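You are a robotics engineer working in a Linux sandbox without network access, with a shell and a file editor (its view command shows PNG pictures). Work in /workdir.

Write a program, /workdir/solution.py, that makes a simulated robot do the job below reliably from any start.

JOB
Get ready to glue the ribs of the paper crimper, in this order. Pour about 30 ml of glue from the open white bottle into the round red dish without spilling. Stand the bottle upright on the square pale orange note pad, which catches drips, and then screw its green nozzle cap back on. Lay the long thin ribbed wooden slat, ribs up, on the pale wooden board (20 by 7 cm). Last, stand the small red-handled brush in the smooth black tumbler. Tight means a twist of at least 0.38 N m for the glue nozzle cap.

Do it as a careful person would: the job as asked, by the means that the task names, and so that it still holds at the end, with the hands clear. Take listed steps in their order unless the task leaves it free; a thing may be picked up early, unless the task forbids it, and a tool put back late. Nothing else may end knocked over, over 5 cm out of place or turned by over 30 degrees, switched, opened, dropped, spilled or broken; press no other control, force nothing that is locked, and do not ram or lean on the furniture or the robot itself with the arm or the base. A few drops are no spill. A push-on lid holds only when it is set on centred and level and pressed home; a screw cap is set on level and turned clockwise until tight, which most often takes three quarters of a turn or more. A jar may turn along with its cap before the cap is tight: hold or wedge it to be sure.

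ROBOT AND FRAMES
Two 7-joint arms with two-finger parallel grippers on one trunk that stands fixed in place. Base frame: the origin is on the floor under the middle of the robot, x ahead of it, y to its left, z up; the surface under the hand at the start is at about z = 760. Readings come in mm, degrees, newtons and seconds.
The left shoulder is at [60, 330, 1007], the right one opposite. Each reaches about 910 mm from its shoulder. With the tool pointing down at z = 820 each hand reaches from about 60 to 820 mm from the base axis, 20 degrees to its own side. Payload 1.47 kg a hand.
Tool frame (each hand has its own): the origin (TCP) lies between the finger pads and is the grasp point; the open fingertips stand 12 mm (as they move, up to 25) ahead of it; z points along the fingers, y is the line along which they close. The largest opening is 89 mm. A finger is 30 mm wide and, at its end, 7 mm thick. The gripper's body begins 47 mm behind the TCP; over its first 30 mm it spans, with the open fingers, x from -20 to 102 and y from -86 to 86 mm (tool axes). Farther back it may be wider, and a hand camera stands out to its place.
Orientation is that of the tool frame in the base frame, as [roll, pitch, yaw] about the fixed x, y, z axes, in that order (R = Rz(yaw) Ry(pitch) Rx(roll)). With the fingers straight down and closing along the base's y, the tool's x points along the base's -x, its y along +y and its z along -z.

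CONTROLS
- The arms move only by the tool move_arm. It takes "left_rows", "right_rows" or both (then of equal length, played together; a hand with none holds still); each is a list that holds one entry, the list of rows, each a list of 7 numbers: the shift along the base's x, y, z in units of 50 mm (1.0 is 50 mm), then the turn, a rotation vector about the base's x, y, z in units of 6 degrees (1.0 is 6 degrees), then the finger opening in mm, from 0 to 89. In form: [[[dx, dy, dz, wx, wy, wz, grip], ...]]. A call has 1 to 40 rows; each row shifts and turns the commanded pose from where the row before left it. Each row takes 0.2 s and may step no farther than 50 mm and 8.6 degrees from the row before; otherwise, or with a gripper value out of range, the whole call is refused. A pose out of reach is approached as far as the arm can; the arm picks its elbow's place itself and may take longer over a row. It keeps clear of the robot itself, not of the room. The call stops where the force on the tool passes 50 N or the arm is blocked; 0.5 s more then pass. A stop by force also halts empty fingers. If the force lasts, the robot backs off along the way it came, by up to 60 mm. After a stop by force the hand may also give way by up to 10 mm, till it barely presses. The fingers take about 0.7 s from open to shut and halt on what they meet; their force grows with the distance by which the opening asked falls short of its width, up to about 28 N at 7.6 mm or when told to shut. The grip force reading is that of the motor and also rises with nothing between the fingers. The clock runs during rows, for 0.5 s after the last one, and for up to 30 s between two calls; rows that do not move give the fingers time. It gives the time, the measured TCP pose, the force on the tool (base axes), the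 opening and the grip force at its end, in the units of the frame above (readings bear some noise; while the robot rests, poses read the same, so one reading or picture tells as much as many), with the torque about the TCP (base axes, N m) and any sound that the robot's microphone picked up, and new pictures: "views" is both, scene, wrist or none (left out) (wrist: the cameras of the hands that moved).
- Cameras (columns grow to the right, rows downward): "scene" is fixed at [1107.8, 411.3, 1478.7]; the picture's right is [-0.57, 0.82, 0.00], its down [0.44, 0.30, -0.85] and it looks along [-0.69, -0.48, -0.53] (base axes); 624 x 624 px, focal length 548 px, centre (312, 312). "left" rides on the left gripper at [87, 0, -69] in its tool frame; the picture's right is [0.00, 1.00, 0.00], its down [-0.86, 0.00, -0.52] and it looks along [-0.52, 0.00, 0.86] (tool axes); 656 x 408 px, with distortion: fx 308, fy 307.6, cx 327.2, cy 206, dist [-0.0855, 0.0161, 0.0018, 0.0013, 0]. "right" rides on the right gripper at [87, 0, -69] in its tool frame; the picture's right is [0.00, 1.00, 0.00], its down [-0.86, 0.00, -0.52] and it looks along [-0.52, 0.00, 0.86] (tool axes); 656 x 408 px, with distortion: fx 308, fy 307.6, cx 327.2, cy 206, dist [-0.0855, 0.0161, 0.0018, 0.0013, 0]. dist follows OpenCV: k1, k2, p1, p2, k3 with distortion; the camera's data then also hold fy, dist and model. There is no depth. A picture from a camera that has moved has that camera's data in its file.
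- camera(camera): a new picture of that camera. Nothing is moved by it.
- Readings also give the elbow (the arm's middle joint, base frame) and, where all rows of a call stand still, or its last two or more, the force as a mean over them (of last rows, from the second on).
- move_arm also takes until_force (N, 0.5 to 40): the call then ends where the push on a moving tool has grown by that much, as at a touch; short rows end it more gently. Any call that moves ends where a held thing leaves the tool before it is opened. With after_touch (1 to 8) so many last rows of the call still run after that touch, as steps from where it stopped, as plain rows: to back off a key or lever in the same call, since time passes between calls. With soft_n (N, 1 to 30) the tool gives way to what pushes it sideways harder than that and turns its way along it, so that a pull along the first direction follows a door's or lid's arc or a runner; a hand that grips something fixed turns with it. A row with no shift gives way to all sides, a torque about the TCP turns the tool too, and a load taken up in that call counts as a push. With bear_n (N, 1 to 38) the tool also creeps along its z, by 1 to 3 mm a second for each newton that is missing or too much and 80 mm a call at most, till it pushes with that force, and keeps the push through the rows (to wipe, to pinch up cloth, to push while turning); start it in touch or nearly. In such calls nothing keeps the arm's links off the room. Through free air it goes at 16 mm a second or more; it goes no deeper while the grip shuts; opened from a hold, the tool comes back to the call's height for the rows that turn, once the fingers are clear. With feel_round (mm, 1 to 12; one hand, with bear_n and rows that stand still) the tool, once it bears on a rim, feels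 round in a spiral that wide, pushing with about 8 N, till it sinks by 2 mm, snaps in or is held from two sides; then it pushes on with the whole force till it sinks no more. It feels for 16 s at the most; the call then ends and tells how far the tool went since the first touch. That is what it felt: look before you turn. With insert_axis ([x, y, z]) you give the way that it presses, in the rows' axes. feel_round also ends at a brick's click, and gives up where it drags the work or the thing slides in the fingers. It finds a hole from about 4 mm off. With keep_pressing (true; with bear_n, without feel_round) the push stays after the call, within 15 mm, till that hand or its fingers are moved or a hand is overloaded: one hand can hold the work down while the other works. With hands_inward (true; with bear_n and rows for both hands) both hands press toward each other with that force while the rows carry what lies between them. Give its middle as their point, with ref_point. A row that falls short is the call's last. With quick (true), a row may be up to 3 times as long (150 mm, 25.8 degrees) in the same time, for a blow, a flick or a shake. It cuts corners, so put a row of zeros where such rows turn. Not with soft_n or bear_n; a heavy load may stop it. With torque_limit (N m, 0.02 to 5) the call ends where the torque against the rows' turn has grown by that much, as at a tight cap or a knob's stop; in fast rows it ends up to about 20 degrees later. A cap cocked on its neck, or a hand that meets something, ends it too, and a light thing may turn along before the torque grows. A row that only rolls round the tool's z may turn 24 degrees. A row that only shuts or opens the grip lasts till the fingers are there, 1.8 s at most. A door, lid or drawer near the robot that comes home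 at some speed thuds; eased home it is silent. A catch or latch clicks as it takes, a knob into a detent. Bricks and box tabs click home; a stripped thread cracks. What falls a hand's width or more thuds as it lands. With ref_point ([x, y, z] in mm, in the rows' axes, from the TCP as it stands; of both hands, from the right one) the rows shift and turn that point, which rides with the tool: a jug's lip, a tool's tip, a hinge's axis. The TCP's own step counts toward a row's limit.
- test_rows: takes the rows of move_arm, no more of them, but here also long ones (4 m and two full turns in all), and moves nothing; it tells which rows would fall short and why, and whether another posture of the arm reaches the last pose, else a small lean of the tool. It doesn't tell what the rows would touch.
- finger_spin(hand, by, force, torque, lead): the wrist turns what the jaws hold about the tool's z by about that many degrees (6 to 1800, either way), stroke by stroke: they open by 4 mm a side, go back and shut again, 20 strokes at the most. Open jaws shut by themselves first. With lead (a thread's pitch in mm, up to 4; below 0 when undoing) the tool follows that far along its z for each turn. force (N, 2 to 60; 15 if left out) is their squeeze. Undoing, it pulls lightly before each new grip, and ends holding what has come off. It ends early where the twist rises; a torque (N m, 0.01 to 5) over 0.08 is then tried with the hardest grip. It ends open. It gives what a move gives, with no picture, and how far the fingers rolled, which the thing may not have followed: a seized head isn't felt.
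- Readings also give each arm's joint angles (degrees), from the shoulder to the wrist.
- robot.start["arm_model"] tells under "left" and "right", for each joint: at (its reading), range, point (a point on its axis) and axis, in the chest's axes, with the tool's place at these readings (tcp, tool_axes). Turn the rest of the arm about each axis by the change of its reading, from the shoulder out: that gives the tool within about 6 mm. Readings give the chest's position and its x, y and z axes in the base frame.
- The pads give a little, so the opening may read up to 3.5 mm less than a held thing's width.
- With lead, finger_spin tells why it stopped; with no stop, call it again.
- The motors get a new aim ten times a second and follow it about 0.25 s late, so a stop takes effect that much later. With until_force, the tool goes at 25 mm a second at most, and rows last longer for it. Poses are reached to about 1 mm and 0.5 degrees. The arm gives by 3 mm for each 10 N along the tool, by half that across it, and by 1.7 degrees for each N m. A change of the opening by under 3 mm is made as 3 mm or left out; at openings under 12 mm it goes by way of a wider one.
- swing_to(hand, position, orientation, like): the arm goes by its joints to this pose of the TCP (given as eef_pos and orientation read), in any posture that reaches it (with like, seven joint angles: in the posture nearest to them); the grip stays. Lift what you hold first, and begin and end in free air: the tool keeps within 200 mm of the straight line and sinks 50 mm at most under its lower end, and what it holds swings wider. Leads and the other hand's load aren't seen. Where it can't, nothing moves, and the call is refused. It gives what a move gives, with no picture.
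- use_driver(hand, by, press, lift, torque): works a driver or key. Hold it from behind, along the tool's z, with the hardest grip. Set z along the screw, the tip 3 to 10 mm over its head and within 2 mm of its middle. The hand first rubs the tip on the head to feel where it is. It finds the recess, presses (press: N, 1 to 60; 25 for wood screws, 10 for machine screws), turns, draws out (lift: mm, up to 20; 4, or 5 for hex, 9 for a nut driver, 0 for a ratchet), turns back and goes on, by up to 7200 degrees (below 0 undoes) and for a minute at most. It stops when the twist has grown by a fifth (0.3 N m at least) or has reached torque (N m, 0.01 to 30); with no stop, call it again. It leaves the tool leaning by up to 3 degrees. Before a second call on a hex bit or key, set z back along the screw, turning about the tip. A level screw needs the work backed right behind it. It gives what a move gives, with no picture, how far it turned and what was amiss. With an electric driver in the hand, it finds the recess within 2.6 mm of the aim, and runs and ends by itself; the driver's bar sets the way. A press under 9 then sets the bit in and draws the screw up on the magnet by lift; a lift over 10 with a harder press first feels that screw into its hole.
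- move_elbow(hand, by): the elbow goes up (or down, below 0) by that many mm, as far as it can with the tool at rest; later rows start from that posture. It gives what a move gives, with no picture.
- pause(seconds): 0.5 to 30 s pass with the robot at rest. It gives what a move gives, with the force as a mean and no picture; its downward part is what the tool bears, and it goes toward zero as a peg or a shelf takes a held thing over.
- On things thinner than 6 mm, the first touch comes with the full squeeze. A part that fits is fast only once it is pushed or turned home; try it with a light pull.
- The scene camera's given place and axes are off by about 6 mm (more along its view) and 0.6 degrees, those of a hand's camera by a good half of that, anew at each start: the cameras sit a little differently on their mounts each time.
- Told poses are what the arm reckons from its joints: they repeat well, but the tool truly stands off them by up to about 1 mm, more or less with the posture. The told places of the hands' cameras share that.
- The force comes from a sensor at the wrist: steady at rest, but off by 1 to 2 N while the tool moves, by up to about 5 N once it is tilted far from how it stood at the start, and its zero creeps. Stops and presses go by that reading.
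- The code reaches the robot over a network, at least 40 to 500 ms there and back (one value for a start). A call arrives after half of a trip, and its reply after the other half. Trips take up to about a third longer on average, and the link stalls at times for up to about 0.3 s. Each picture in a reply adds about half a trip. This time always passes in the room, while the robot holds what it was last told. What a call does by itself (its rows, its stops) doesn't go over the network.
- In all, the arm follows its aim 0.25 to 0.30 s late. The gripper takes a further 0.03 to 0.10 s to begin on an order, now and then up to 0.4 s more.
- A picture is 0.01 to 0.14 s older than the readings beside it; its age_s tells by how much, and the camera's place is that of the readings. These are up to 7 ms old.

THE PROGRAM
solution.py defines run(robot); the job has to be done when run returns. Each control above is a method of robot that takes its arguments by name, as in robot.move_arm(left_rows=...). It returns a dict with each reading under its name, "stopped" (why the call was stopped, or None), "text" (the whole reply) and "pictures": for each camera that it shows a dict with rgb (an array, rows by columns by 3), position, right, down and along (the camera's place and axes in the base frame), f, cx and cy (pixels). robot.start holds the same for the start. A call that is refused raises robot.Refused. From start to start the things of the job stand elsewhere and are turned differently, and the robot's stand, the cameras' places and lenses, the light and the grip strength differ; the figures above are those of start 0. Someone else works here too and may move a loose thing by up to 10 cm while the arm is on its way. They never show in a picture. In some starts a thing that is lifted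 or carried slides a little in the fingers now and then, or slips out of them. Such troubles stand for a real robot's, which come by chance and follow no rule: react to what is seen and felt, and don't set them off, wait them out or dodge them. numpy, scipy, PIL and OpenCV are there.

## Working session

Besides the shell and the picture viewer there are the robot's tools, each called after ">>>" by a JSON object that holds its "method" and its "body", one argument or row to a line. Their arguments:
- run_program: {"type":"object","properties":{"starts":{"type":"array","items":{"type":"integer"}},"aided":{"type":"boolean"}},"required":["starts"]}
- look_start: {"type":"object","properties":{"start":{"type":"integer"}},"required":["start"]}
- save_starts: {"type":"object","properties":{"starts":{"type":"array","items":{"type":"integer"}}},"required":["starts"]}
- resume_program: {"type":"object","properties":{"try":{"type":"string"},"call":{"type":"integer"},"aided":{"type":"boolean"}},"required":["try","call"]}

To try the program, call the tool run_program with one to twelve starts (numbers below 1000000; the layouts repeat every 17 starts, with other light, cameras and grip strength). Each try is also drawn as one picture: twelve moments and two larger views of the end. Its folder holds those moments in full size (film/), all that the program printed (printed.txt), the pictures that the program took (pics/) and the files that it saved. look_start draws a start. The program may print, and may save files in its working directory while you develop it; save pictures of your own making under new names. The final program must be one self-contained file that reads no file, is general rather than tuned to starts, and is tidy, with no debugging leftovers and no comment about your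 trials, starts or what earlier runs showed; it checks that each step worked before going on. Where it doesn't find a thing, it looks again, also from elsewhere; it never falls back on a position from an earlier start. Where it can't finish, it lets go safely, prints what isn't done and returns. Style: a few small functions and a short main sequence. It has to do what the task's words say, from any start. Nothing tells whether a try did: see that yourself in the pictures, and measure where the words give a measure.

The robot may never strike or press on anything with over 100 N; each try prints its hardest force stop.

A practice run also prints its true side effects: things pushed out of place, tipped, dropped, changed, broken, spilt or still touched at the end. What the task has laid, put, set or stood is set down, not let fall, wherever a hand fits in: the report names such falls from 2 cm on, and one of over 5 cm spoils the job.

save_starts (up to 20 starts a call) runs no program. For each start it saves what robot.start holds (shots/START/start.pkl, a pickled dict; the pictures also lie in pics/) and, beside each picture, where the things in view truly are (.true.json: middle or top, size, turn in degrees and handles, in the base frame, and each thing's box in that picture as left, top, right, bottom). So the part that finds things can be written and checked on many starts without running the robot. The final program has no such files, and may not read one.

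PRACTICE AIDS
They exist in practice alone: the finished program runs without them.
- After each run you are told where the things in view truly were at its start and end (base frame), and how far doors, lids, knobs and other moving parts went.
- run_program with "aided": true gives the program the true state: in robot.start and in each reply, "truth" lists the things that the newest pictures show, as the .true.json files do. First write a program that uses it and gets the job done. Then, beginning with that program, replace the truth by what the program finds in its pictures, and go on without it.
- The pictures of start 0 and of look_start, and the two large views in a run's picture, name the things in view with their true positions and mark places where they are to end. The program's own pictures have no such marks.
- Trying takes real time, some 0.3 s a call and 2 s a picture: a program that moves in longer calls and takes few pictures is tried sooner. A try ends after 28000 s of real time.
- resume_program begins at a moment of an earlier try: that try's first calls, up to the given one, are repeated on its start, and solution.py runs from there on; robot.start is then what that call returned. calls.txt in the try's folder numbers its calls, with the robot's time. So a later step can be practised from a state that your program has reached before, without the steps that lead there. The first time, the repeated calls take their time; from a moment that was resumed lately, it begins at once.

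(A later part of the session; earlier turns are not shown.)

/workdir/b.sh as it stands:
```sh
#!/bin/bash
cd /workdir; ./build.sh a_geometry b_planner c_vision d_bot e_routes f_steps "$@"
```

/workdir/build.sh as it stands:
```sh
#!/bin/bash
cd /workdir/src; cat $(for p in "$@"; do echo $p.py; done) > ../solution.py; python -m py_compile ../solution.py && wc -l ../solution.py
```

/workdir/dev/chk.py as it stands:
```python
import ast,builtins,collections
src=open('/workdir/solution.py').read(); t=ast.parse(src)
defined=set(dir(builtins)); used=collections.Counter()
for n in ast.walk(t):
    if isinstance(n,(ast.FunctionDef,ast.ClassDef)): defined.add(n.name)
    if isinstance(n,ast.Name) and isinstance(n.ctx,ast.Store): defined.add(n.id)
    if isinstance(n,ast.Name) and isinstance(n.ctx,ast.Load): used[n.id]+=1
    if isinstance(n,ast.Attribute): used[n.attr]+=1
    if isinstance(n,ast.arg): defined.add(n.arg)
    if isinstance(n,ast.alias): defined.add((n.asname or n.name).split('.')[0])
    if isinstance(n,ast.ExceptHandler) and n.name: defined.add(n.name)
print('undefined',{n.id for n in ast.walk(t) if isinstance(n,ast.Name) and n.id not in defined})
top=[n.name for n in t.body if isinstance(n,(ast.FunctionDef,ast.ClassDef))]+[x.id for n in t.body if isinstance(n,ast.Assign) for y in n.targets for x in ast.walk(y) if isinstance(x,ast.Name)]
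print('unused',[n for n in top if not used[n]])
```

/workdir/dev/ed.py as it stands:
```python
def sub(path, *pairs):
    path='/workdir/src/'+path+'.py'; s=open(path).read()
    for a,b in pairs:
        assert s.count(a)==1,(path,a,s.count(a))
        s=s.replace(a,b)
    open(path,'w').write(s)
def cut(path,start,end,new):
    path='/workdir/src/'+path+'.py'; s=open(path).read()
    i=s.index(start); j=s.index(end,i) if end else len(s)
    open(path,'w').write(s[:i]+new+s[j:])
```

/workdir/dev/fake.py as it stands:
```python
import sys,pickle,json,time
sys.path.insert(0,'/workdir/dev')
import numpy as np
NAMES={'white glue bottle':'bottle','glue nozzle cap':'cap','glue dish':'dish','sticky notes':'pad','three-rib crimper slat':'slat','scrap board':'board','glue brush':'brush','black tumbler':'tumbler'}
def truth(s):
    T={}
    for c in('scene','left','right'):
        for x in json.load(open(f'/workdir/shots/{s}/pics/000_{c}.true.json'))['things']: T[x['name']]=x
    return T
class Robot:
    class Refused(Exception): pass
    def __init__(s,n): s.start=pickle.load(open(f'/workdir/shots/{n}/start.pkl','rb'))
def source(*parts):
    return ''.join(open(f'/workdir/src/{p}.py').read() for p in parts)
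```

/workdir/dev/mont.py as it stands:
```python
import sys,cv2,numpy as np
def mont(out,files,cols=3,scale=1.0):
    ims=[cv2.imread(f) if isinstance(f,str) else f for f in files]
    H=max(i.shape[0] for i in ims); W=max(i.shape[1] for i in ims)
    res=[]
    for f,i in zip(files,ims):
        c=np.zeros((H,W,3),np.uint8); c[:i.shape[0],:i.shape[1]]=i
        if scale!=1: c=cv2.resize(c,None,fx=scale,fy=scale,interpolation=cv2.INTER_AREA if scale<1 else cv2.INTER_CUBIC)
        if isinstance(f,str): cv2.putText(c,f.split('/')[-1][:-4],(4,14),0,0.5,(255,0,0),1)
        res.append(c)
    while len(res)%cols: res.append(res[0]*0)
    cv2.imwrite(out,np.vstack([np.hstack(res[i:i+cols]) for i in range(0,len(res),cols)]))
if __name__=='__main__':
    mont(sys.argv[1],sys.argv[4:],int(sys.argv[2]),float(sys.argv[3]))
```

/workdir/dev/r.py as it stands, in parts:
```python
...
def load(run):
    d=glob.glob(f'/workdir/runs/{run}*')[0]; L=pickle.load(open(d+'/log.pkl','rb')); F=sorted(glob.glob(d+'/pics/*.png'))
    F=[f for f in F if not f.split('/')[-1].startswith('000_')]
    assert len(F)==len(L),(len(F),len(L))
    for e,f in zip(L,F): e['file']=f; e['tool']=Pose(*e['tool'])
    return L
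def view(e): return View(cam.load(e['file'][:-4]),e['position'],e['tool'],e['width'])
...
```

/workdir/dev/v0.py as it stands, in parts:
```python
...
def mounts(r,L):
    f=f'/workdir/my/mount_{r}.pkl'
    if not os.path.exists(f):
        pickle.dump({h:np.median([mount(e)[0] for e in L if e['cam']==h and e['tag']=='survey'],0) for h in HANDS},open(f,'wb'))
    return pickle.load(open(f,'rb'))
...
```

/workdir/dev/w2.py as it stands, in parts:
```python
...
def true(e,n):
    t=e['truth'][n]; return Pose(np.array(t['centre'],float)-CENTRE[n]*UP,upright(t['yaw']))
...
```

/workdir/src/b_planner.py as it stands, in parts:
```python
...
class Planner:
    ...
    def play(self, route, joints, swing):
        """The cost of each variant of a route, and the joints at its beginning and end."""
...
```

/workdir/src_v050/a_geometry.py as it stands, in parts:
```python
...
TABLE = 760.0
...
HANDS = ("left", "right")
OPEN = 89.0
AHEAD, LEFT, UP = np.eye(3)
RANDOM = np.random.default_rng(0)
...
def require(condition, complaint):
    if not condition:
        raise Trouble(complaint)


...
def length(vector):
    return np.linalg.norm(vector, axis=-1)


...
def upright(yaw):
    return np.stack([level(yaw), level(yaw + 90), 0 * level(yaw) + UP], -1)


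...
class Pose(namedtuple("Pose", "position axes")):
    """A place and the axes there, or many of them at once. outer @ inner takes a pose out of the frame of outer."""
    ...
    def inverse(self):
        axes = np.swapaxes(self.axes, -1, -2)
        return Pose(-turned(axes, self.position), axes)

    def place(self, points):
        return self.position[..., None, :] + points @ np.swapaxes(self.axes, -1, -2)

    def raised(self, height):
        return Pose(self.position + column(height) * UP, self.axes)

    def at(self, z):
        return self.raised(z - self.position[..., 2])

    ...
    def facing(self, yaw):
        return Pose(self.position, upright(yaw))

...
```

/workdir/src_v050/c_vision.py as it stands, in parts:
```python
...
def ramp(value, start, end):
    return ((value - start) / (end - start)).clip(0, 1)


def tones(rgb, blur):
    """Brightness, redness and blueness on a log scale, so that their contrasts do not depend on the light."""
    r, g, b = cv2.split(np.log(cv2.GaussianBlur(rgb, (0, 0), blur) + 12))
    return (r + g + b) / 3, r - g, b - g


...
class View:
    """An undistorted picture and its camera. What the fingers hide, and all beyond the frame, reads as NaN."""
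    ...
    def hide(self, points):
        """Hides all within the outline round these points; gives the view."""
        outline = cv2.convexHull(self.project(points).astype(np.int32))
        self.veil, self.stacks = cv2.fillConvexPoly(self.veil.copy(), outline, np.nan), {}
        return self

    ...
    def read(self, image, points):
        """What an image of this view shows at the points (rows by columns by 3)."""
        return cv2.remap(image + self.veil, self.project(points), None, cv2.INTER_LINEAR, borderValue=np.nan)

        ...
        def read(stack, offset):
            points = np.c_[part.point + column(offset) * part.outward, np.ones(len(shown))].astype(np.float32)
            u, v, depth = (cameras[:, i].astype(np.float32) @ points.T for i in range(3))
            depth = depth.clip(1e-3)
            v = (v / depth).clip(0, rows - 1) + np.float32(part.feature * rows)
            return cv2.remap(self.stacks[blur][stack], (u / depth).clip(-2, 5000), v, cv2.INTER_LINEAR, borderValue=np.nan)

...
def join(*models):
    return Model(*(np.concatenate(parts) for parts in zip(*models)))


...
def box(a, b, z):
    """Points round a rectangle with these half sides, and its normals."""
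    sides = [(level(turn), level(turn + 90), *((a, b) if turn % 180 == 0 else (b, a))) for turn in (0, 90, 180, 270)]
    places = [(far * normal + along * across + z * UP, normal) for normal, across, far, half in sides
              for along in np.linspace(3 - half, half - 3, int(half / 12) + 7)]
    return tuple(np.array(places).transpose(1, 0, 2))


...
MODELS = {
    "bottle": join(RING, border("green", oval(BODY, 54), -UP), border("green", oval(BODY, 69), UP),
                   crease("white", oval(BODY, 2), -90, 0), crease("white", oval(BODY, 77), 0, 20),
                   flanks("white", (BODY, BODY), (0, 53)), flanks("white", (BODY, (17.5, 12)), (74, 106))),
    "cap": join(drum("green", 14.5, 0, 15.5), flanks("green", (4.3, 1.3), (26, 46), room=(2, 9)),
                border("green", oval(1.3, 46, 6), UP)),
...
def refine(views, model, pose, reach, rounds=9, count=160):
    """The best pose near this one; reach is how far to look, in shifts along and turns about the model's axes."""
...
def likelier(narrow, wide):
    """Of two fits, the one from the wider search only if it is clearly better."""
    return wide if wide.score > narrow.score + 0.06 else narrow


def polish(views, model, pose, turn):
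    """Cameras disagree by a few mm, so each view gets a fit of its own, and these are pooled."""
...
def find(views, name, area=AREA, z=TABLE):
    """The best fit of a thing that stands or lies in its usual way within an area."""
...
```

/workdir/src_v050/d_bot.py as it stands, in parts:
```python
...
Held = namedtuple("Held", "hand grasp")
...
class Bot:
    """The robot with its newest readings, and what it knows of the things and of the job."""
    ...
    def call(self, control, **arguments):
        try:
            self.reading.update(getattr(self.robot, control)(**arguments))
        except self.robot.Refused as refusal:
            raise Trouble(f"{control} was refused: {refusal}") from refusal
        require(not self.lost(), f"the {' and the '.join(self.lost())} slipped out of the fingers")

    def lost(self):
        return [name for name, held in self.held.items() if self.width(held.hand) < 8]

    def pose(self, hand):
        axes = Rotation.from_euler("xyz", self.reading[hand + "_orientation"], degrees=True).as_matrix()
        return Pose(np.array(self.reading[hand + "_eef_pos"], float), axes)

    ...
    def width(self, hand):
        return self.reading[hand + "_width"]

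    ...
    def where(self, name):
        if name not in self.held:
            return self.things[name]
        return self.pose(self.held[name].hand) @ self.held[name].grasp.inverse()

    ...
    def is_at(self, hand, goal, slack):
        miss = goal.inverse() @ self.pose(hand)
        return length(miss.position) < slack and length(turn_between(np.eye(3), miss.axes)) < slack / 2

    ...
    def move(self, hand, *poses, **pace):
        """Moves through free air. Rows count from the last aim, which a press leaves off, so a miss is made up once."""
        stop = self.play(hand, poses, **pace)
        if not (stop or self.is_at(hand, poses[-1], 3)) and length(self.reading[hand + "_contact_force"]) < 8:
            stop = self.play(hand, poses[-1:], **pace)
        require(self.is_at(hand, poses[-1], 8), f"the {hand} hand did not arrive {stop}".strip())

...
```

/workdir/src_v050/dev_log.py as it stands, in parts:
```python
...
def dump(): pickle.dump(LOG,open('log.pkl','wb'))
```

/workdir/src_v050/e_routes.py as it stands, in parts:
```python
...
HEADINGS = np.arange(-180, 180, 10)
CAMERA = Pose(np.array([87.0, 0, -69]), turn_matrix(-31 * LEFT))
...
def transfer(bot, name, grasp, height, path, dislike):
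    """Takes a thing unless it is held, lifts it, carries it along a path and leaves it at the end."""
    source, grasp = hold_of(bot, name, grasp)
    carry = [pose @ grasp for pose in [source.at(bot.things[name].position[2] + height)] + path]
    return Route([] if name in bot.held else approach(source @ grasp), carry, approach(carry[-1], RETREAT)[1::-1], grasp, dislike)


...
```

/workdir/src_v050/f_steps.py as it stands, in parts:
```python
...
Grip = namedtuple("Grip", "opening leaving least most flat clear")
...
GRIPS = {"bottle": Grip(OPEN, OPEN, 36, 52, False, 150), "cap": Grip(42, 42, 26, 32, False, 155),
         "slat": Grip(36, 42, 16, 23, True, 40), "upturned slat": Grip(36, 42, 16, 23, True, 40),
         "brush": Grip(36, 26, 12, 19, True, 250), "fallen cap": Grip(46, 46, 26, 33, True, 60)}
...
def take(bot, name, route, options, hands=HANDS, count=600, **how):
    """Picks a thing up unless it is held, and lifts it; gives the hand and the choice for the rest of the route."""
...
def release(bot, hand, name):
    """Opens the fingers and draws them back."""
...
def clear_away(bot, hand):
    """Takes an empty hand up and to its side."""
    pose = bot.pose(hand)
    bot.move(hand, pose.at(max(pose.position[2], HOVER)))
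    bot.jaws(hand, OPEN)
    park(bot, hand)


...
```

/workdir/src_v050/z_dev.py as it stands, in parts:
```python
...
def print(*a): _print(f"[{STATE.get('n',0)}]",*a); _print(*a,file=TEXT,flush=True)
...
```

```bash
cd /workdir && export OMP_NUM_THREADS=1 OPENBLAS_NUM_THREADS=1; cat > dev/k6.py <<'EOF'
import sys; sys.path.insert(0,'/workdir/dev')
from r import *
import os
rows=[]
for d in sorted(glob.glob('/workdir/runs/0[2-5]*_start*')):
    if not os.path.exists(d+'/calls.txt'): continue
    F=[f for f in sorted(glob.glob(d+'/pics/*.png')) if not os.path.basename(f).startswith('000_')][:8]
    if len(F)<8: continue
    s=os.path.basename(d)
    if any(r[0].split('start')[1]==s.split('start')[1] for r in rows): continue
    for hand in HANDS:
        M=[]
        for f in F:
            if hand not in f: continue
            rgb=cv2.imread(f)[:,:,::-1].astype(np.float32); light,red,blue=tones(rgb,1.2)
            wood=(blue<-0.35)&(light>4.3)&(rgb.max(2)<250)
            M.append([np.median(red[wood]),*np.percentile(blue[wood],[10,25,50]),wood.mean(),np.median(light[wood])])
        if M: rows.append((s,hand,np.array(M)))
A=np.array([np.median(M[:3],0) for s,h,M in rows]); print('mean',A.mean(0).round(3).tolist(),'sd between',A.std(0).round(3).tolist(),'sd within',np.mean([M.std(0) for s,h,M in rows],0).round(3).tolist())
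print(np.corrcoef(A.T).round(2)); print(A.min(0),A.max(0))
for s,h,M in sorted(rows,key=lambda r:np.median(r[2][:,0]))[:5]: print(s,h,np.median(M[:3],0),'ptp',np.ptp(M,axis=0))
EOF
python dev/k6.py; cat dev/cam.py | head -30
```

```text
mean [0.138, -0.856, -0.802, -0.728, 0.579, 5.065] sd between [0.036, 0.037, 0.035, 0.033, 0.09, 0.063] sd within [0.003, 0.014, 0.009, 0.013, 0.09, 0.032]
[[ 1.   -0.76 -0.76 -0.76 -0.01 -0.06]
 [-0.76  1.    0.99  0.97 -0.06  0.25]
 [-0.76  0.99  1.    0.98 -0.07  0.27]
 [-0.76  0.97  0.98  1.   -0.02  0.24]
 [-0.01 -0.06 -0.07 -0.02  1.   -0.42]
 [-0.06  0.25  0.27  0.24 -0.42  1.  ]]
[-0.02 -0.95 -0.88 -0.81  0.18  4.85] [ 0.21 -0.73 -0.69 -0.63  0.71  5.18]
050_start523 right [-0.02 -0.73 -0.69 -0.63  0.52  5.14] ptp [0.01 0.02 0.01 0.02 0.19 0.15]
029_start210 right [ 0.04 -0.84 -0.78 -0.69  0.55  4.94] ptp [0.01 0.01 0.02 0.03 0.23 0.03]
038_start225 right [ 0.05 -0.78 -0.74 -0.67  0.58  5.01] ptp [0.   0.02 0.01 0.02 0.23 0.13]
048_start416 right [ 0.06 -0.81 -0.76 -0.7   0.61  5.03] ptp [0.   0.02 0.01 0.03 0.27 0.03]
048_start415 right [ 0.06 -0.8  -0.75 -0.69  0.61  5.18] ptp [0.   0.03 0.02 0.04 0.27 0.05]
import json,cv2,numpy as np
def load(path):
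    p=json.load(open(path+'.json'))
    for k in('position','right','down','along','dist'):
        if k in p: p[k]=np.array(p[k],float)
    p['rgb']=cv2.imread(path+'.png')[:,:,::-1].copy()
    return p
def project(p,X):
    d=np.asarray(X,float)-p['position']
    z=d@p['along']; x=d@p['right']/z; y=d@p['down']/z
    if 'dist' in p:
        k1,k2,p1,p2,_=p['dist']; r2=x*x+y*y; k=1+k1*r2+k2*r2*r2
        x,y=x*k+2*p1*x*y+p2*(r2+2*x*x), y*k+p1*(r2+2*y*y)+2*p2*x*y
    return np.stack([p['f']*x+p['cx'],p.get('fy',p['f'])*y+p['cy']],-1)
def plane(p,o,u,v,su,sv,res,grid=10):
    a=np.arange(su[0],su[1],res); b=np.arange(sv[0],sv[1],res)
    X=np.asarray(o,float)+a[None,:,None]*np.asarray(u,float)+b[:,None,None]*np.asarray(v,float)
    uv=project(p,X).astype(np.float32)
    im=cv2.remap(p['rgb'],uv[...,0],uv[...,1],cv2.INTER_CUBIC)[:,:,::-1].copy()
    if grid:
        ov=im.copy()
        for t in np.arange(np.ceil(su[0]/grid)*grid,su[1],grid):
            i=int(round((t-su[0])/res)); cv2.line(ov,(i,0),(i,len(b)),(255,0,0),1); cv2.putText(im,str(int(t)),(i+1,10),0,0.35,(0,0,255),1)
        for t in np.arange(np.ceil(sv[0]/grid)*grid,sv[1],grid):
            i=int(round((t-sv[0])/res)); cv2.line(ov,(0,i),(len(a),i),(255,0,0),1); cv2.putText(im,str(int(-t)),(0,i-1),0,0.35,(0,0,255),1)
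        im=cv2.addWeighted(im,0.75,ov,0.25,0)
    return im
```

```bash
cd /workdir/dev && export OMP_NUM_THREADS=1 OPENBLAS_NUM_THREADS=1; python - <<'EOF'
from ed import sub
sub('c_vision',
('''def features(rgb, blur):
''','''def colour_cast(rgb):
    """By what factors the red, green and blue of a picture are off, judged by the table that fills most of it."""
    light, red, blue = tones(rgb, 1.2)
    wood = (blue < -0.35) & (light > 4.3) & (rgb.max(2) < 250)
    cast = np.array([np.median(red[wood]) - TABLE_RED, 0, np.percentile(blue[wood], 25) - TABLE_BLUE])
    return np.exp(cast - cast.mean())


def features(rgb, blur):
'''),
('MARGIN = 30\n','TABLE_RED, TABLE_BLUE = 0.14, -0.8\nMARGIN = 30\n'),
('(light > 5.35) & (abs(red) < 0.15)','(light > 5.35) & (abs(red) < 0.2)'))
sub('d_bot',
('''        self.grip, self.mounts = {hand: OPEN for hand in HANDS}, {hand: [] for hand in HANDS}
''','''        self.grip = {hand: OPEN for hand in HANDS}
        self.mounts, self.casts = {hand: [] for hand in HANDS}, {hand: [] for hand in HANDS}
'''),
('''        """A new picture. The first ones also tell, by the open fingers in them, where the camera truly sits."""
''','''        """A new picture. The first ones also tell the camera's colour cast and, by the open fingers, where it truly sits."""
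'''),
('''            self.mounts[hand].append((told.position - fingers.position) @ tool.axes)
''','''            self.mounts[hand].append((told.position - fingers.position) @ tool.axes)
            self.casts[hand].append(colour_cast(told.rgb))
        picture = {**picture, "rgb": picture["rgb"] / np.median(self.casts[hand], 0)}
'''))
EOF
cat > k7.py <<'EOF'
import sys; sys.path.insert(0,'/workdir/dev')
from r import *
from fake import truth,NAMES
import os
def survey_views(d,balance,count=8,first=0):
    F=[f for f in sorted(glob.glob(d+'/pics/*.png')) if not os.path.basename(f).startswith('000_')]
    P=[(cam.load(f[:-4]),f.split('_')[-1][:-4]) for f in F[:8]]
    casts={h:np.median([colour_cast(View(p,p['position']).rgb) for p,k in P if k==h][:3],0) for h in HANDS}
    V=[]
    for f in F[first:first+count]:
        p,h=cam.load(f[:-4]),f.split('_')[-1][:-4]
        tool=Pose(p['position'],np.array([-p['down'],p['right'],p['along']]).T)@CAMERA.inverse()
        if balance: p['rgb']=p['rgb']/casts[h]
        V.append(View(p,p['position'],tool,89))
    return V
def runs():
    seen={}
    for d in sorted(glob.glob('/workdir/runs/0[2-9]*_start*')):
        if os.path.exists(d+'/calls.txt') and len(glob.glob(d+'/pics/*.png'))>=11 and open(d+'/calls.txt').read().split()[3:8:4]==['swing_to','camera']: seen.setdefault(d.split('start')[1],d)
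    return list(seen.values())
N=("pad","board","dish","tumbler","bottle","cap","slat","brush")
if __name__=='__main__':
    out={}
    for d in runs()[int(sys.argv[1])::2]:
        T={NAMES.get(k):x for k,x in truth(int(d.split('start')[1])%17).items()}
        row=[]
        for b in (0,1):
            V=survey_views(d,b); r=[]
            for n in N:
                best=0
                for flip in ((0,180) if n=='brush' else (0,)):
                    f=refine(V,MODELS[n],Pose(np.array([*T[n]['centre'][:2],TABLE]),upright(T[n]['yaw']+flip)),(8,8,0,0,0,3),6,80)
                    best=max(best,polish(V,MODELS[n],f.pose,2).score)
                r.append(best)
            row.append(r)
        out[os.path.basename(d)]=np.array(row); print(os.path.basename(d),*np.array(row),flush=True)
    pickle.dump(out,open(f'/workdir/my/k7_{sys.argv[1]}.pkl','wb'))
EOF
time (python k7.py 0 > ../my/a.txt & python k7.py 1 > ../my/b.txt; wait); python - <<'EOF'
import pickle,numpy as np
np.set_printoptions(precision=2,suppress=True,linewidth=170)
D={**pickle.load(open('/workdir/my/k7_0.pkl','rb')),**pickle.load(open('/workdir/my/k7_1.pkl','rb'))}
A=np.array(list(D.values())); print(len(A),"pad board dish tumbler bottle cap slat brush")
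for b in (0,1): print(np.percentile(A[:,b],[0,5,25,50,100],axis=0))
for j in range(8): print(j,[ (list(D)[i],A[i,:,j].round(2).tolist()) for i in np.argsort(A[:,1,j])[:3]])
print(D['050_start523'])
EOF
```

```text
57 pad board dish tumbler bottle cap slat brush
[[0.43 0.39 0.57 0.53 0.5  0.7  0.06 0.63]
 [0.64 0.66 0.61 0.58 0.54 0.71 0.58 0.69]
 [0.73 0.77 0.66 0.68 0.58 0.76 0.64 0.78]
 [0.78 0.82 0.69 0.75 0.62 0.78 0.68 0.81]
 [0.88 0.88 0.75 0.79 0.7  0.83 0.78 0.88]]
[[0.64 0.62 0.55 0.55 0.48 0.71 0.05 0.69]
 [0.7  0.69 0.59 0.58 0.55 0.73 0.59 0.73]
 [0.74 0.79 0.66 0.68 0.59 0.77 0.66 0.79]
 [0.78 0.83 0.69 0.74 0.62 0.79 0.69 0.81]
 [0.88 0.88 0.75 0.79 0.7  0.82 0.78 0.88]]
0 [('025_start0', [0.64, 0.64]), ('035_start204', [0.71, 0.67]), ('046_start315', [0.64, 0.69])]
1 [('043_start309', [0.59, 0.62]), ('037_start224', [0.58, 0.64]), ('029_start210', [0.69, 0.69])]
2 [('039_start229', [0.61, 0.55]), ('042_start306', [0.57, 0.57]), ('048_start415', [0.59, 0.59])]
3 [('033_start215', [0.53, 0.55]), ('040_start232', [0.55, 0.56]), ('039_start229', [0.57, 0.57])]
4 [('048_start414', [0.5, 0.48]), ('042_start316', [0.5, 0.52]), ('034_start214', [0.53, 0.52])]
5 [('041_start228', [0.71, 0.71]), ('047_start318', [0.71, 0.72]), ('033_start216', [0.71, 0.73])]
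6 [('025_start0', [0.06, 0.05]), ('040_start232', [0.61, 0.56]), ('041_start228', [0.57, 0.58])]
7 [('046_start315', [0.69, 0.69]), ('026_start9', [0.7, 0.69]), ('050_start523', [0.63, 0.7])]
[[0.43 0.39 0.68 0.71 0.68 0.78 0.29 0.63]
 [0.72 0.8  0.71 0.71 0.67 0.8  0.71 0.7 ]]
real	1m39.685s
user	3m9.710s
sys	0m2.556s
```

```bash
cd /workdir/dev && export OMP_NUM_THREADS=1 OPENBLAS_NUM_THREADS=1; python - <<'EOF'
from ed import sub,cut
sub('d_bot',
('''Held = namedtuple("Held", "hand grasp")
''','''Held = namedtuple("Held", "hand grasp least")
Held.__doc__ = "The hand, the tool's pose in the thing's frame, and the opening under which the thing has slipped."
'''),
('''f"the {' and the '.join(self.lost())} slipped out of the fingers")''','''f"the {' and the '.join(self.lost())} slipped")'''),
('''if self.width(held.hand) < 8]''','''if self.width(held.hand) < held.least]'''))
sub('f_steps',
('''    bot.held[name] = Held(hand, fit.pose.inverse() @ bot.pose(hand))
''','''    bot.held[name] = bot.held[name]._replace(grasp=fit.pose.inverse() @ bot.pose(hand))
'''),
('''        bot.held[name] = Held(hand, route(**choice).grasp)
''','''        bot.held[name] = Held(hand, route(**choice).grasp, GRIPS[name].least)
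'''),
('''bot.things.pop("upturned slat"), Held(hand, grasp)
''','''bot.things.pop("upturned slat"), Held(hand, grasp, GRIPS["slat"].least)
'''),
('''    require(1.5 < bot.width(helper) < 8,''','''    require(EMPTY < bot.width(helper) < 8,'''),
('''         "brush": Grip(36, 26, 12, 19, True, 250), "fallen cap": Grip(46, 46, 26, 33, True, 60)}
''','''         "brush": Grip(36, 26, 12, 19, True, 250), "fallen cap": Grip(46, 46, 26, 33, True, 60)}
EMPTY, SAG = 1.5, 60
'''))
cut('f_steps','def put_back(bot, name):','def rests_on_base','''def let_down(bot, name):
    """Lowers a thing till it meets what is under it, however low it hangs, and lets go."""
    hand = bot.held[name].hand
    bot.play(hand, [bot.pose(hand).at(TABLE)], step=2.5, until_force=4)
    release(bot, hand, name)
    clear_away(bot, hand)


def put_back(bot, name):
    """Sets a thing down where it was taken from."""
    def route(turn, height):
        goal = bot.things[name].facing(bot.things[name].yaw + turn)
        return transfer(bot, name, None, height, [goal.at(TABLE + height), goal], abs(turn) / 90 + height / 200)

    hand, grasp, _ = bot.held[name]
    if not bot.is_at(hand, (bot.things[name] @ grasp).at(bot.pose(hand).position[2]), 15):
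        _, choice = take(bot, name, route, {"turn": HEADINGS, "height": GRIPS[name].clear + np.array([0, 55, 110])})
        bot.move(hand, route(**choice).carry[-2], step=30, turn=6)
    let_down(bot, name)


''')
sub('f_steps',
('''def back_off(bot):
    """Takes the hands out of the work, the higher one first; what they still carry, they keep."""
    for name in bot.lost():
        del bot.held[name]
    for hand''','''def settle_slip(bot, name):
    """Forgets a thing that has slipped out; one that the fingers have caught at a thinner place is set down."""
    hand, grasp, _ = bot.held.pop(name)
    with suppress(Trouble):
        bot.call("pause", seconds=1)
    if bot.width(hand) > EMPTY:
        bot.held[name] = Held(hand, grasp.raised(SAG), EMPTY)
    for way in (put_back, let_down):
        if name in bot.held.keys() - bot.lost():
            with suppress(Trouble):
                way(bot, name)


def back_off(bot):
    """Takes the hands out of the work, the higher one first; what they still carry well, they keep."""
    while bot.lost():
        settle_slip(bot, bot.lost()[0])
    for hand'''),
('''    for name, (hand, _) in list(bot.held.items()):
        with suppress(Trouble):
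            bot.play(hand, [bot.pose(hand).at(TABLE)], step=5, until_force=4)
            release(bot, hand, name)
''','''    for name in list(bot.held):
        with suppress(Trouble):
            let_down(bot, name)
'''))
EOF
cd ..; ./b.sh; python dev/chk.py; cat > dev/k8.py <<'EOF'
import sys; sys.path.insert(0,'/workdir/dev')
from r import *
import os
res=[]
for p in sorted(glob.glob('/workdir/runs/0[34]*/log.pkl'))[int(sys.argv[1])::2]:
    try: L=load(p.split('/')[-2])
    except Exception: continue
    for i,e in enumerate(L):
        if e['tag'].endswith('regard') and e['fits'] and e['fits'][0][0]=='bottle':
            V=[View(cam.load(e['file'][:-4]),e['position'])]
            if e['tag'].endswith('stand_bottle/regard'): V.append(view(L[i-1]))
            best=max(e['fits'],key=lambda f:f[3]); true=Pose(*best[2]); row=[len(V),best[3]]
            for dz in (0,12,25):
                prior=true@Pose(dz*UP,np.eye(3))
                n=refine(V,MODELS['bottle'],prior,(6,3,6,0,0,0),12); w=refine(V,MODELS['bottle'],prior,(6,3,6,0,12,0),12); x=refine(V,MODELS['bottle'],prior,(8,3,24,0,12,0),12)
                for f in (likelier(n,w),likelier(n,x)): row.append(length((true.inverse()@f.pose).place(np.array([[0,0,100.]]))[0]-[0,0,100]))
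            res.append(row)
np.save(f'/workdir/my/k8_{sys.argv[1]}.npy',res)
EOF
time (python dev/k8.py 0 & python dev/k8.py 1; wait); python - <<'EOF'
import numpy as np
np.set_printoptions(precision=1,suppress=True,linewidth=170)
A=np.vstack([np.load(f'/workdir/my/k8_{i}.npy') for i in (0,1)])
for k in (1,2):
    B=A[A[:,0]==k]; print(k,len(B)); print(np.percentile(B[:,2:],[50,75,90,100],axis=0))
EOF
```

```text
1429 ../solution.py
undefined set()
unused ['run']
1 48
[[ 0.6  0.6  1.7  1.4 24.3  1.1]
 [ 1.   1.   2.7  2.2 26.4  1.7]
 [ 1.3  1.4  4.4  2.7 30.8  2.4]
 [ 4.2  4.2  9.5  4.1 42.9 49.1]]
2 24
[[ 0.9  0.9  1.3  1.  22.7  1. ]
 [ 1.8  1.8  1.9  1.7 25.1  1.9]
 [ 3.3  3.3  2.7  2.8 26.3  3. ]
 [ 5.   4.4  8.   4.2 29.6  4.3]]
real	0m13.211s
user	0m25.314s
sys	0m0.713s
```

```bash
cd /workdir/dev && export OMP_NUM_THREADS=1 OPENBLAS_NUM_THREADS=1; cat > k8.py <<'EOF'
import sys; sys.path.insert(0,'/workdir/dev')
from r import *
import os
res={}
for p in sorted(glob.glob('/workdir/runs/0[34]*/log.pkl'))[int(sys.argv[1])::2]:
    try: L=load(p.split('/')[-2])
    except Exception: continue
    for i,e in enumerate(L):
        if e['tag'].endswith('regard') and e['fits']:
            name=e['fits'][0][0]; M=MODELS[name]
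            V=[View(cam.load(e['file'][:-4]),e['position'])]
            if e['tag'].endswith(('stand_bottle/regard','stand_brush/regard')): V.append(view(L[i-1]))
            best=max(e['fits'][:2],key=lambda f:f[3]); true=Pose(*best[2]); row=[len(V),best[3]]
            tip=np.array([{'bottle':[0,0,100.],'cap':[0,0,0.],'brush':[-80.,0,5]}[name]])
            reach=6+np.ptp(M.point,axis=0)*[1,0,1]/6-[0,3,0]
            for dz in {'bottle':(0,12,25),'cap':(0,5,10),'brush':(0,10,20)}[name]:
                prior=true@Pose(dz*(AHEAD if name=='brush' else UP),np.eye(3))
                n=refine(V,M,prior,(6,3,6,0,0,0),12); w=refine(V,M,prior,(6,3,6,0,12,0),12); x=refine(V,M,prior,(*reach,0,12,0),12)
                for f in (likelier(n,w),likelier(n,x)): row.append(length((true.inverse()@f.pose).place(tip)[0]-tip[0]))
            res.setdefault(name,[]).append(row)
pickle.dump(res,open(f'/workdir/my/k8_{sys.argv[1]}.pkl','wb'))
EOF
time (python k8.py 0 & python k8.py 1; wait); python - <<'EOF'
import numpy as np,pickle
np.set_printoptions(precision=1,suppress=True,linewidth=170)
R=[pickle.load(open(f'/workdir/my/k8_{i}.pkl','rb')) for i in (0,1)]
for n in R[0]:
  A=np.vstack([r[n] for r in R])
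  for k in (1,2):
    B=A[A[:,0]==k]
    if len(B): print(n,k,len(B)); print(np.percentile(B[:,2:],[50,75,90,100],axis=0))
EOF
```

```text
bottle 1 48
[[ 0.6  0.6  1.4  1.4 23.5  1.1]
 [ 0.9  1.   3.   2.4 27.3  1.6]
 [ 1.4  1.4  4.7  3.2 29.5  2.6]
 [ 2.4  2.4  8.8  8.8 41.3 52.7]]
bottle 2 24
[[ 0.8  0.8  1.2  0.8 22.7  1. ]
 [ 1.8  1.8  2.4  2.  24.4  1.8]
 [ 3.3  3.3  3.6  2.9 27.5  2.9]
 [ 4.2  4.2  7.8  4.4 30.3  4.3]]
cap 1 46
[[0.3 0.3 0.9 0.9 2.  2. ]
 [0.6 0.6 1.2 1.2 2.7 2.7]
 [0.8 0.8 1.8 1.8 3.1 3.1]
 [1.6 1.6 2.6 2.6 4.1 4.1]]
brush 1 8
[[ 0.2  0.2  5.2  5.2 17.6  5.8]
 [ 0.8  0.8  7.8  7.8 21.5 11.5]
 [ 3.2  3.2 11.6 11.6 24.9 15.9]
 [ 4.9  4.9 13.3 13.3 25.8 20.4]]
brush 2 27
[[ 1.6  1.6  1.5  4.1 20.4  4.6]
 [ 5.5  9.8  5.3 11.6 23.3 16.7]
 [13.6 17.4 12.2 19.  25.2 22.5]
 [16.9 21.2 16.4 20.3 30.8 30.8]]
real	0m25.203s
user	0m47.871s
sys	0m1.104s
```

```bash
cd /workdir/dev && export OMP_NUM_THREADS=1 OPENBLAS_NUM_THREADS=1; python - <<'EOF'
from ed import sub
sub('f_steps',
('''    hand = bot.held[name].hand
    view = bot.view(hand)
    fit = likelier(*(refine([view, *others], MODELS[name], bot.where(name), (6, 3, 6, 0, tilt, 0), 12) for tilt in (0, 12)))
''','''    hand, model = bot.held[name].hand, MODELS[name]
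    view, reaches = bot.view(hand), [(6, 3, 6, 0, 0, 0), (6, 3, 6 + np.ptp(model.point[:, 2]) / 6, 0, 12, 0)]
    fit = likelier(*(refine([view, *others], model, bot.where(name), reach, 12) for reach in reaches))
'''))
EOF
cat > k9.py <<'EOF'
"""stress test of the survey: blur, noise, brightness"""
from k7 import *
def degrade(V,kind):
    out=[]
    for v in V:
        v=copy(v); v.stacks={}; x=v.rgb
        if kind=='blur': x=cv2.GaussianBlur(x,(0,0),0.9)
        if kind=='noise': x=(x+cv2.GaussianBlur(RANDOM.normal(0,9,x.shape).astype(np.float32),(0,0),0.5)).clip(0,255)
        if kind=='dark': x=x*0.72
        if kind=='bright': x=(x*1.2).clip(0,255)
        v.rgb=x.astype(np.float32); out.append(v)
    return out
out={}
for d in runs()[int(sys.argv[1])::4]:
    T={NAMES.get(k):x for k,x in truth(int(d.split('start')[1])%17).items()}
    V0=survey_views(d,1); row=[]
    for kind in ('none','blur','noise','dark','bright'):
        V=degrade(V0,kind); r=[]
        for n in N:
            best=0
            for flip in ((0,180) if n=='brush' else (0,)):
                f=refine(V,MODELS[n],Pose(np.array([*T[n]['centre'][:2],TABLE]),upright(T[n]['yaw']+flip)),(8,8,0,0,0,3),6,80)
                best=max(best,polish(V,MODELS[n],f.pose,2).score)
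            r.append(best)
        row.append(r)
    out[os.path.basename(d)]=np.array(row)
pickle.dump(out,open(f'/workdir/my/k9_{sys.argv[1]}.pkl','wb'))
EOF
time (python k9.py 1 & python k9.py 2; wait); python - <<'EOF'
import pickle,numpy as np
np.set_printoptions(precision=2,suppress=True,linewidth=170)
D={**pickle.load(open('/workdir/my/k9_1.pkl','rb')),**pickle.load(open('/workdir/my/k9_2.pkl','rb'))}
A=np.array(list(D.values())); print(len(A),"pad board dish tumbler bottle cap slat brush; need .35 .35 .35 .35 .3 .53 .42 .58")
for b,k in enumerate(('none','blur','noise','dark','bright')): print(k); print(np.percentile(A[:,b],[0,10,50],axis=0))
EOF
```

```text
28 pad board dish tumbler bottle cap slat brush; need .35 .35 .35 .35 .3 .53 .42 .58
none
[[0.67 0.64 0.56 0.55 0.46 0.73 0.59 0.75]
 [0.7  0.71 0.59 0.63 0.57 0.75 0.64 0.77]
 [0.78 0.84 0.69 0.74 0.62 0.78 0.67 0.81]]
blur
[[0.66 0.63 0.53 0.53 0.49 0.71 0.47 0.7 ]
 [0.71 0.71 0.57 0.59 0.54 0.73 0.5  0.75]
 [0.78 0.83 0.64 0.74 0.58 0.77 0.54 0.8 ]]
noise
[[0.65 0.63 0.57 0.54 0.47 0.63 0.59 0.75]
 [0.71 0.71 0.62 0.58 0.55 0.74 0.63 0.77]
 [0.77 0.84 0.68 0.75 0.61 0.77 0.66 0.81]]
dark
[[0.62 0.63 0.54 0.55 0.5  0.68 0.59 0.74]
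 [0.71 0.7  0.59 0.59 0.53 0.74 0.63 0.75]
 [0.78 0.84 0.68 0.75 0.59 0.78 0.66 0.81]]
bright
[[0.17 0.63 0.54 0.51 0.46 0.68 0.57 0.75]
 [0.3  0.71 0.6  0.58 0.55 0.73 0.66 0.76]
 [0.58 0.83 0.68 0.73 0.6  0.78 0.71 0.82]]
real	1m34.091s
user	3m3.414s
sys	0m1.127s
```

```bash
cd /workdir/dev && export OMP_NUM_THREADS=1 OPENBLAS_NUM_THREADS=1; cat > k10.py <<'EOF'
from k7 import *
import r as R
old=R.features
def make(kind):
    def f(rgb,blur):
        F=old(rgb,blur); light,red,blue=tones(rgb,blur)
        if kind:
            glare=5*(blue+0.36).clip(0)
            peach=np.minimum(0.26,(5.58-light+(red+blue)/3))
            F[4]=(7*(light+blue),ramp(abs(red-peach),0.16,0.1)*ramp(abs(blue+0.42),0.25,0.15)*ramp(light,4.2,4.6))
            if kind==2: F[4]=(7*(light+blue),ramp(abs(red-np.maximum(peach,0.12)),0.16,0.1)*ramp(abs(blue+0.42),0.25,0.15)*ramp(light,4.2,4.6))
        return F
    return f
out=[]
for d in runs()[int(sys.argv[1])::4]:
    T={NAMES.get(k):x for k,x in truth(int(d.split('start')[1])%17).items()}
    row=[]
    for gain in (1,1.2):
        V=survey_views(d,1)
        for v in V: v.rgb=(v.rgb*gain).clip(0,255 if gain>1 else 999).astype(np.float32)
        for kind in (0,1,2):
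            R.features=make(kind)
            for v in V: v.stacks={}
            f=refine(V,MODELS['pad'],Pose(np.array([*T['pad']['centre'][:2],TABLE]),upright(T['pad']['yaw'])),(8,8,0,0,0,3),6,80)
            s=polish(V,MODELS['pad'],f.pose,2).score
            W=[copy(v).hide(f.pose.place(box(60,60,10)[0])) for v in V]
            row+=[s,find(W,'pad').score if kind!=2 else 0]
    out.append(row)
np.save(f'/workdir/my/k10_{sys.argv[1]}.npy',out)
EOF
time (python k10.py 1 & python k10.py 2; wait); python - <<'EOF'
import numpy as np
np.set_printoptions(precision=2,suppress=True,linewidth=170)
A=np.vstack([np.load(f'/workdir/my/k10_{i}.npy') for i in (1,2)]); print(np.percentile(A,[0,10,50,90,100],axis=0))
EOF
```

```text
[[0.67 0.   0.68 0.13 0.69 0.   0.03 0.   0.65 0.15 0.66 0.  ]
 [0.7  0.02 0.71 0.16 0.72 0.   0.29 0.   0.7  0.25 0.71 0.  ]
 [0.78 0.12 0.79 0.21 0.79 0.   0.55 0.02 0.78 0.33 0.77 0.  ]
 [0.84 0.18 0.86 0.28 0.86 0.   0.74 0.13 0.85 0.37 0.86 0.  ]
 [0.87 0.2  0.88 0.33 0.87 0.   0.77 0.19 0.87 0.4  0.87 0.  ]]
real	4m8.995s
user	7m55.156s
sys	0m3.224s
```

```bash
cd /workdir/dev && export OMP_NUM_THREADS=1 OPENBLAS_NUM_THREADS=1; python - <<'EOF'
from ed import sub
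sub('c_vision',
('''    glare = 5 * (blue + 0.36).clip(0)
''','''    glare = 5 * (blue + 0.36).clip(0)
    peach = (5.58 - light + (red + blue) / 3).clip(0.14, 0.26)  # orange loses its redness where a picture is overexposed
'''),
('ramp(abs(red - 0.26), 0.16, 0.1)','ramp(abs(red - peach), 0.16, 0.1)'))
EOF
cat > k10.py <<'EOF'
from k7 import *
out=[]
for d in runs()[int(sys.argv[1])::6]:
    T={NAMES.get(k):x for k,x in truth(int(d.split('start')[1])%17).items()}
    row=[]
    for gain in (1,1.2):
        V=survey_views(d,1)
        for v in V: v.rgb=(v.rgb*gain).clip(0,255 if gain>1 else 999).astype(np.float32)
        f=find(V,'pad'); W=[copy(v).hide(f.pose.place(box(60,60,10)[0])) for v in V]
        row+=[f.score,length(f.pose.position[:2]-T['pad']['centre'][:2]),find(W,'pad').score]
    out.append(row)
np.save(f'/workdir/my/k10_{sys.argv[1]}.npy',out)
EOF
time (python k10.py 1 & python k10.py 2; wait); python - <<'EOF'
import numpy as np
np.set_printoptions(precision=2,suppress=True,linewidth=170)
A=np.vstack([np.load(f'/workdir/my/k10_{i}.npy') for i in (1,2)]); print(np.percentile(A,[0,10,50,90,100],axis=0))
EOF
cd ..; cat > src/x11.py <<'EOF'
STEPS=STEPS[:2]
ROUNDS=4
EOF
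./b.sh z_dev x11
```

```text
[[0.71 0.82 0.   0.67 0.55 0.12]
 [0.72 1.14 0.12 0.7  1.05 0.15]
 [0.79 2.94 0.17 0.75 2.98 0.3 ]
 [0.83 5.91 0.24 0.82 6.08 0.37]
 [0.88 7.23 0.33 0.87 6.62 0.39]]
1503 ../solution.py
real	2m25.694s
user	4m38.590s
sys	0m1.734s
```

>>> {"method": "run_program", "body": {
  "starts": [522],
  "aided": true
}}

```text
start 522: the program ran to its end; ended at 204 s after 138 calls; force stops 0; side effects: none; picture: runs/051_start522/film.png
truly, at the start (base frame, mm): white glue bottle middle [522.0, -167.0, 823.0], turned -150.0 degrees; glue dish middle [411.0, 86.0, 783.0], turned 173.0 degrees; sticky notes middle [265.0, 144.0, 765.0], turned -94.0 degrees; three-rib crimper slat middle [634.0, -108.0, 762.0], turned -88.0 degrees; scrap board middle [542.0, -325.0, 766.0], turned -77.0 degrees; glue brush middle [334.0, -158.0, 765.0], turned -79.0 degrees; black tumbler middle [566.0, 114.0, 823.0], turned -65.0 degrees; glue nozzle cap middle [410.0, -50.0, 783.0], turned 90.0 degrees; stapler arm middle [535.0, 272.0, 801.0], turned to -0.0 degrees (shut 0.0, open 9.0); stapler middle [535.0, 270.0, 776.0], turned 98.0 degrees
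truly, at the end (base frame, mm): white glue bottle middle [264.0, 143.0, 833.0], turned -102.0 degrees; glue dish middle [411.0, 86.0, 783.0], turned 173.0 degrees; sticky notes middle [265.0, 144.0, 765.0], turned -94.0 degrees; three-rib crimper slat middle [634.0, -108.0, 762.0], turned -88.0 degrees; scrap board middle [542.0, -325.0, 766.0], turned -77.0 degrees; glue brush middle [334.0, -158.0, 765.0], turned -79.0 degrees; black tumbler middle [566.0, 114.0, 823.0], turned -65.0 degrees; glue stick cap middle [430.0, 480.0, 842.0], turned 90.0 degrees; glue stick middle [430.0, 480.0, 804.0], turned 90.0 degrees; bone folder middle [340.0, 530.0, 763.0], turned 90.0 degrees; finished prop bag middle [500.0, -600.0, 783.0]; yardstick middle [270.0, 650.0, 761.0], turned 90.0 degrees; spring clamp arm middle [382.0, 699.0, 773.0], turned to -0.0 degrees (shut 0.0, open 36.0); spring clamp middle [413.0, 695.0, 773.0], turned 90.0 degrees; stapler arm middle [535.0, 272.0, 801.0], turned to -0.0 degrees (shut 0.0, open 9.0); stapler middle [535.0, 270.0, 776.0], turned 98.0 degrees
truly, parts that move: stapler arm turns from 0 (shut) to 9 (open) degrees: -0 at the start, -0 to -0 on the way, -0 at the end; binder clip handle turns from 0 (shut) to 42 (open) degrees: -0 at the start, -0 to -0 on the way, -0 at the end; binder clip handle turns from 0 (shut) to 42 (open) degrees: -0 at the start, -0 to -0 on the way, -0 at the end; left glasses arm turns from 0 (shut) to 72 (open) degrees: 0 at the start, 0 to 0 on the way, 0 at the end; spring clamp arm turns from 0 (shut) to 36 (open) degrees: -0 at the start, -0 to -0 on the way, -0 at the end; binder clip handle turns from 0 (shut) to 42 (open) degrees: -0 at the start, -0 to -0 on the way, -0 at the end
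[138] Done, with about 33 ml of glue in the dish.
```

```bash
cd /workdir && python - <<'EOF'
import pickle,numpy as np,json
st=pickle.load(open('shots/12/start.pkl','rb'))
am=json.loads(json.dumps(st['arm_model'],default=lambda x:x.tolist()))
open('src/x12.py','w').write(f'''
ARM_MODEL={am!r}
def run(robot):
    robot.start.setdefault('arm_model',ARM_MODEL); robot.start.setdefault('chest position',{list(st['chest position'])!r})
    bot=Bot(robot); STATE['bot']=bot; print(robot.start['text'])
    for n,(x,y,a) in dict(bottle=(522,-167,30),dish=(411,86,0),tumbler=(566,114,0),cap=(410,-50,0),board=(542,-325,-77)).items():
        bot.things[n]=Pose(np.array([x,y,TABLE]),upright(a))
    bot.held['bottle']=Held('left',bot.things['bottle'].inverse()@bot.pose('left').at(816),36); bot.grip['left']=0
    for h in HANDS: bot.mounts[h]=[CAMERA.position]*3; bot.casts[h]=[np.ones(3)]*3
    if AWAY:
        bot.held['bottle']=bot.held['bottle']._replace(least=2)
        bot.move('left',bot.pose('left').raised(120),Pose(bot.pose('left').raised(120).position+[-60,150,0],upright(20)@bot.pose('left').axes),step=25)
        bot.held['bottle']=bot.held['bottle']._replace(least=36)
    try:
        back_off(bot); print(bot.held)
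    except Exception: print(traceback.format_exc())
AWAY=0
''')
EOF
./b.sh z_dev x12
```

```text
1518 ../solution.py
```

>>> {"method": "resume_program", "body": {
  "try": "runs/050_start522",
  "call": 33,
  "aided": true
}}

```text
start 522: the program ran to its end; ended at 95 s after 13 calls; force stops 0; side effects: none; picture: runs/052_start522/film.png
truly, at the start (base frame, mm): white glue bottle middle [522.0, -167.0, 823.0], turned -150.0 degrees; glue dish middle [411.0, 86.0, 783.0], turned 173.0 degrees; sticky notes middle [265.0, 144.0, 765.0], turned -94.0 degrees; three-rib crimper slat middle [634.0, -108.0, 762.0], turned -88.0 degrees; scrap board middle [542.0, -325.0, 766.0], turned -77.0 degrees; glue brush middle [334.0, -158.0, 765.0], turned -79.0 degrees; black tumbler middle [566.0, 114.0, 823.0], turned -65.0 degrees; glue nozzle cap middle [410.0, -50.0, 783.0], turned 90.0 degrees; stapler arm middle [535.0, 272.0, 801.0], turned to -0.0 degrees (shut 0.0, open 9.0); stapler middle [535.0, 270.0, 776.0], turned 98.0 degrees
truly, at the end (base frame, mm): white glue bottle middle [522.0, -167.0, 823.0], turned -143.0 degrees; glue dish middle [411.0, 86.0, 783.0], turned 173.0 degrees; sticky notes middle [265.0, 144.0, 765.0], turned -94.0 degrees; three-rib crimper slat middle [634.0, -108.0, 762.0], turned -88.0 degrees; scrap board middle [542.0, -325.0, 766.0], turned -77.0 degrees; glue brush middle [334.0, -158.0, 765.0], turned -79.0 degrees; black tumbler middle [566.0, 114.0, 823.0], turned -65.0 degrees; glue stick cap middle [430.0, 480.0, 842.0], turned 90.0 degrees; glue stick middle [430.0, 480.0, 804.0], turned 90.0 degrees; bone folder middle [340.0, 530.0, 763.0], turned 90.0 degrees; finished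 prop bag middle [500.0, -600.0, 783.0]; yardstick middle [270.0, 650.0, 761.0], turned 90.0 degrees; spring clamp arm middle [382.0, 699.0, 773.0], turned to -0.0 degrees (shut 0.0, open 36.0); spring clamp middle [413.0, 695.0, 773.0], turned 90.0 degrees; stapler arm middle [535.0, 272.0, 801.0], turned to -0.0 degrees (shut 0.0, open 9.0); stapler middle [535.0, 270.0, 776.0], turned 98.0 degrees
truly, parts that move: stapler arm turns from 0 (shut) to 9 (open) degrees: -0 at the start, -0 to -0 on the way, -0 at the end; binder clip handle turns from 0 (shut) to 42 (open) degrees: -0 at the start, -0 to -0 on the way, -0 at the end; binder clip handle turns from 0 (shut) to 42 (open) degrees: -0 at the start, -0 to -0 on the way, -0 at the end; left glasses arm turns from 0 (shut) to 72 (open) degrees: 0 at the start, 0 to 0 on the way, 0 at the end; spring clamp arm turns from 0 (shut) to 36 (open) degrees: -0 at the start, -0 to -0 on the way, -0 at the end
[0] time: 75.7
left_eef_pos: [522.7, -167.6, 918.0]
left_orientation: [-179.7, -65.0, 26.0]
left_contact_force: [1.2, -0.6, -2.0]
left_torque: [0.08, 0.0, 0.17]
left_width: 16.5
left_grip_force: 28.2
left_joint angles: [74.0, 48.3, -14.4, 74.1, -58.2, 72.8, 116.5]
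left_elbow: [142.0, 91.0, 1164.1]
right_eef_pos: [330.1, -499.5, 1099.9]
right_orientation: [179.9, 0.1, 0.1]
right_contact_force: [-0.1, 0.2, 0.1]
right_torque: [-0.04, 0.0, -0.01]
right_width: 88.8
right_grip_force: 0.1
right_joint angles: [41.6, -52.0, -42.4, 120.4, -32.9, 101.1, 5.1]
right_elbow: [-70.9, -494.0, 1218.2]
left joints allow a turn about the tool's z of: [290.0, -60.0]
chest position: [-0.1, -0.0, 1007.0]
chest axes: [[1.0, 0.0, 0.0], [0.0, 1.0, -0.0001], [0.0, 0.0001, 1.0]]
stopped in row 5 (left hand): the held thing left the tool; the commanded pose is now the measured one
[13] {}
```

```bash
cd /workdir && cat runs/052_start522/log.txt | tail -4 | cut -c1-250; sed -i 's/^AWAY=0/AWAY=1/' src/x12.py && ./b.sh z_dev x12
```

```text
chest axes: [[1.0, 0.0, 0.0], [0.0, 1.0, -0.0001], [0.0, 0.0001, 1.0]]
stopped in row 5 (left hand): the held thing left the tool; the commanded pose is now the measured one
[  2 t=  80.6] back_off/settle_slip/put_back/let_down/play left [523.6, -167.8, 894.0] [-179.8, -65.1, 26.2] F [1.5, -0.4, -0.6] T [0.04, -0.01, 0.15] w 16.5 the force on the tool changed by
{}
1518 ../solution.py
```

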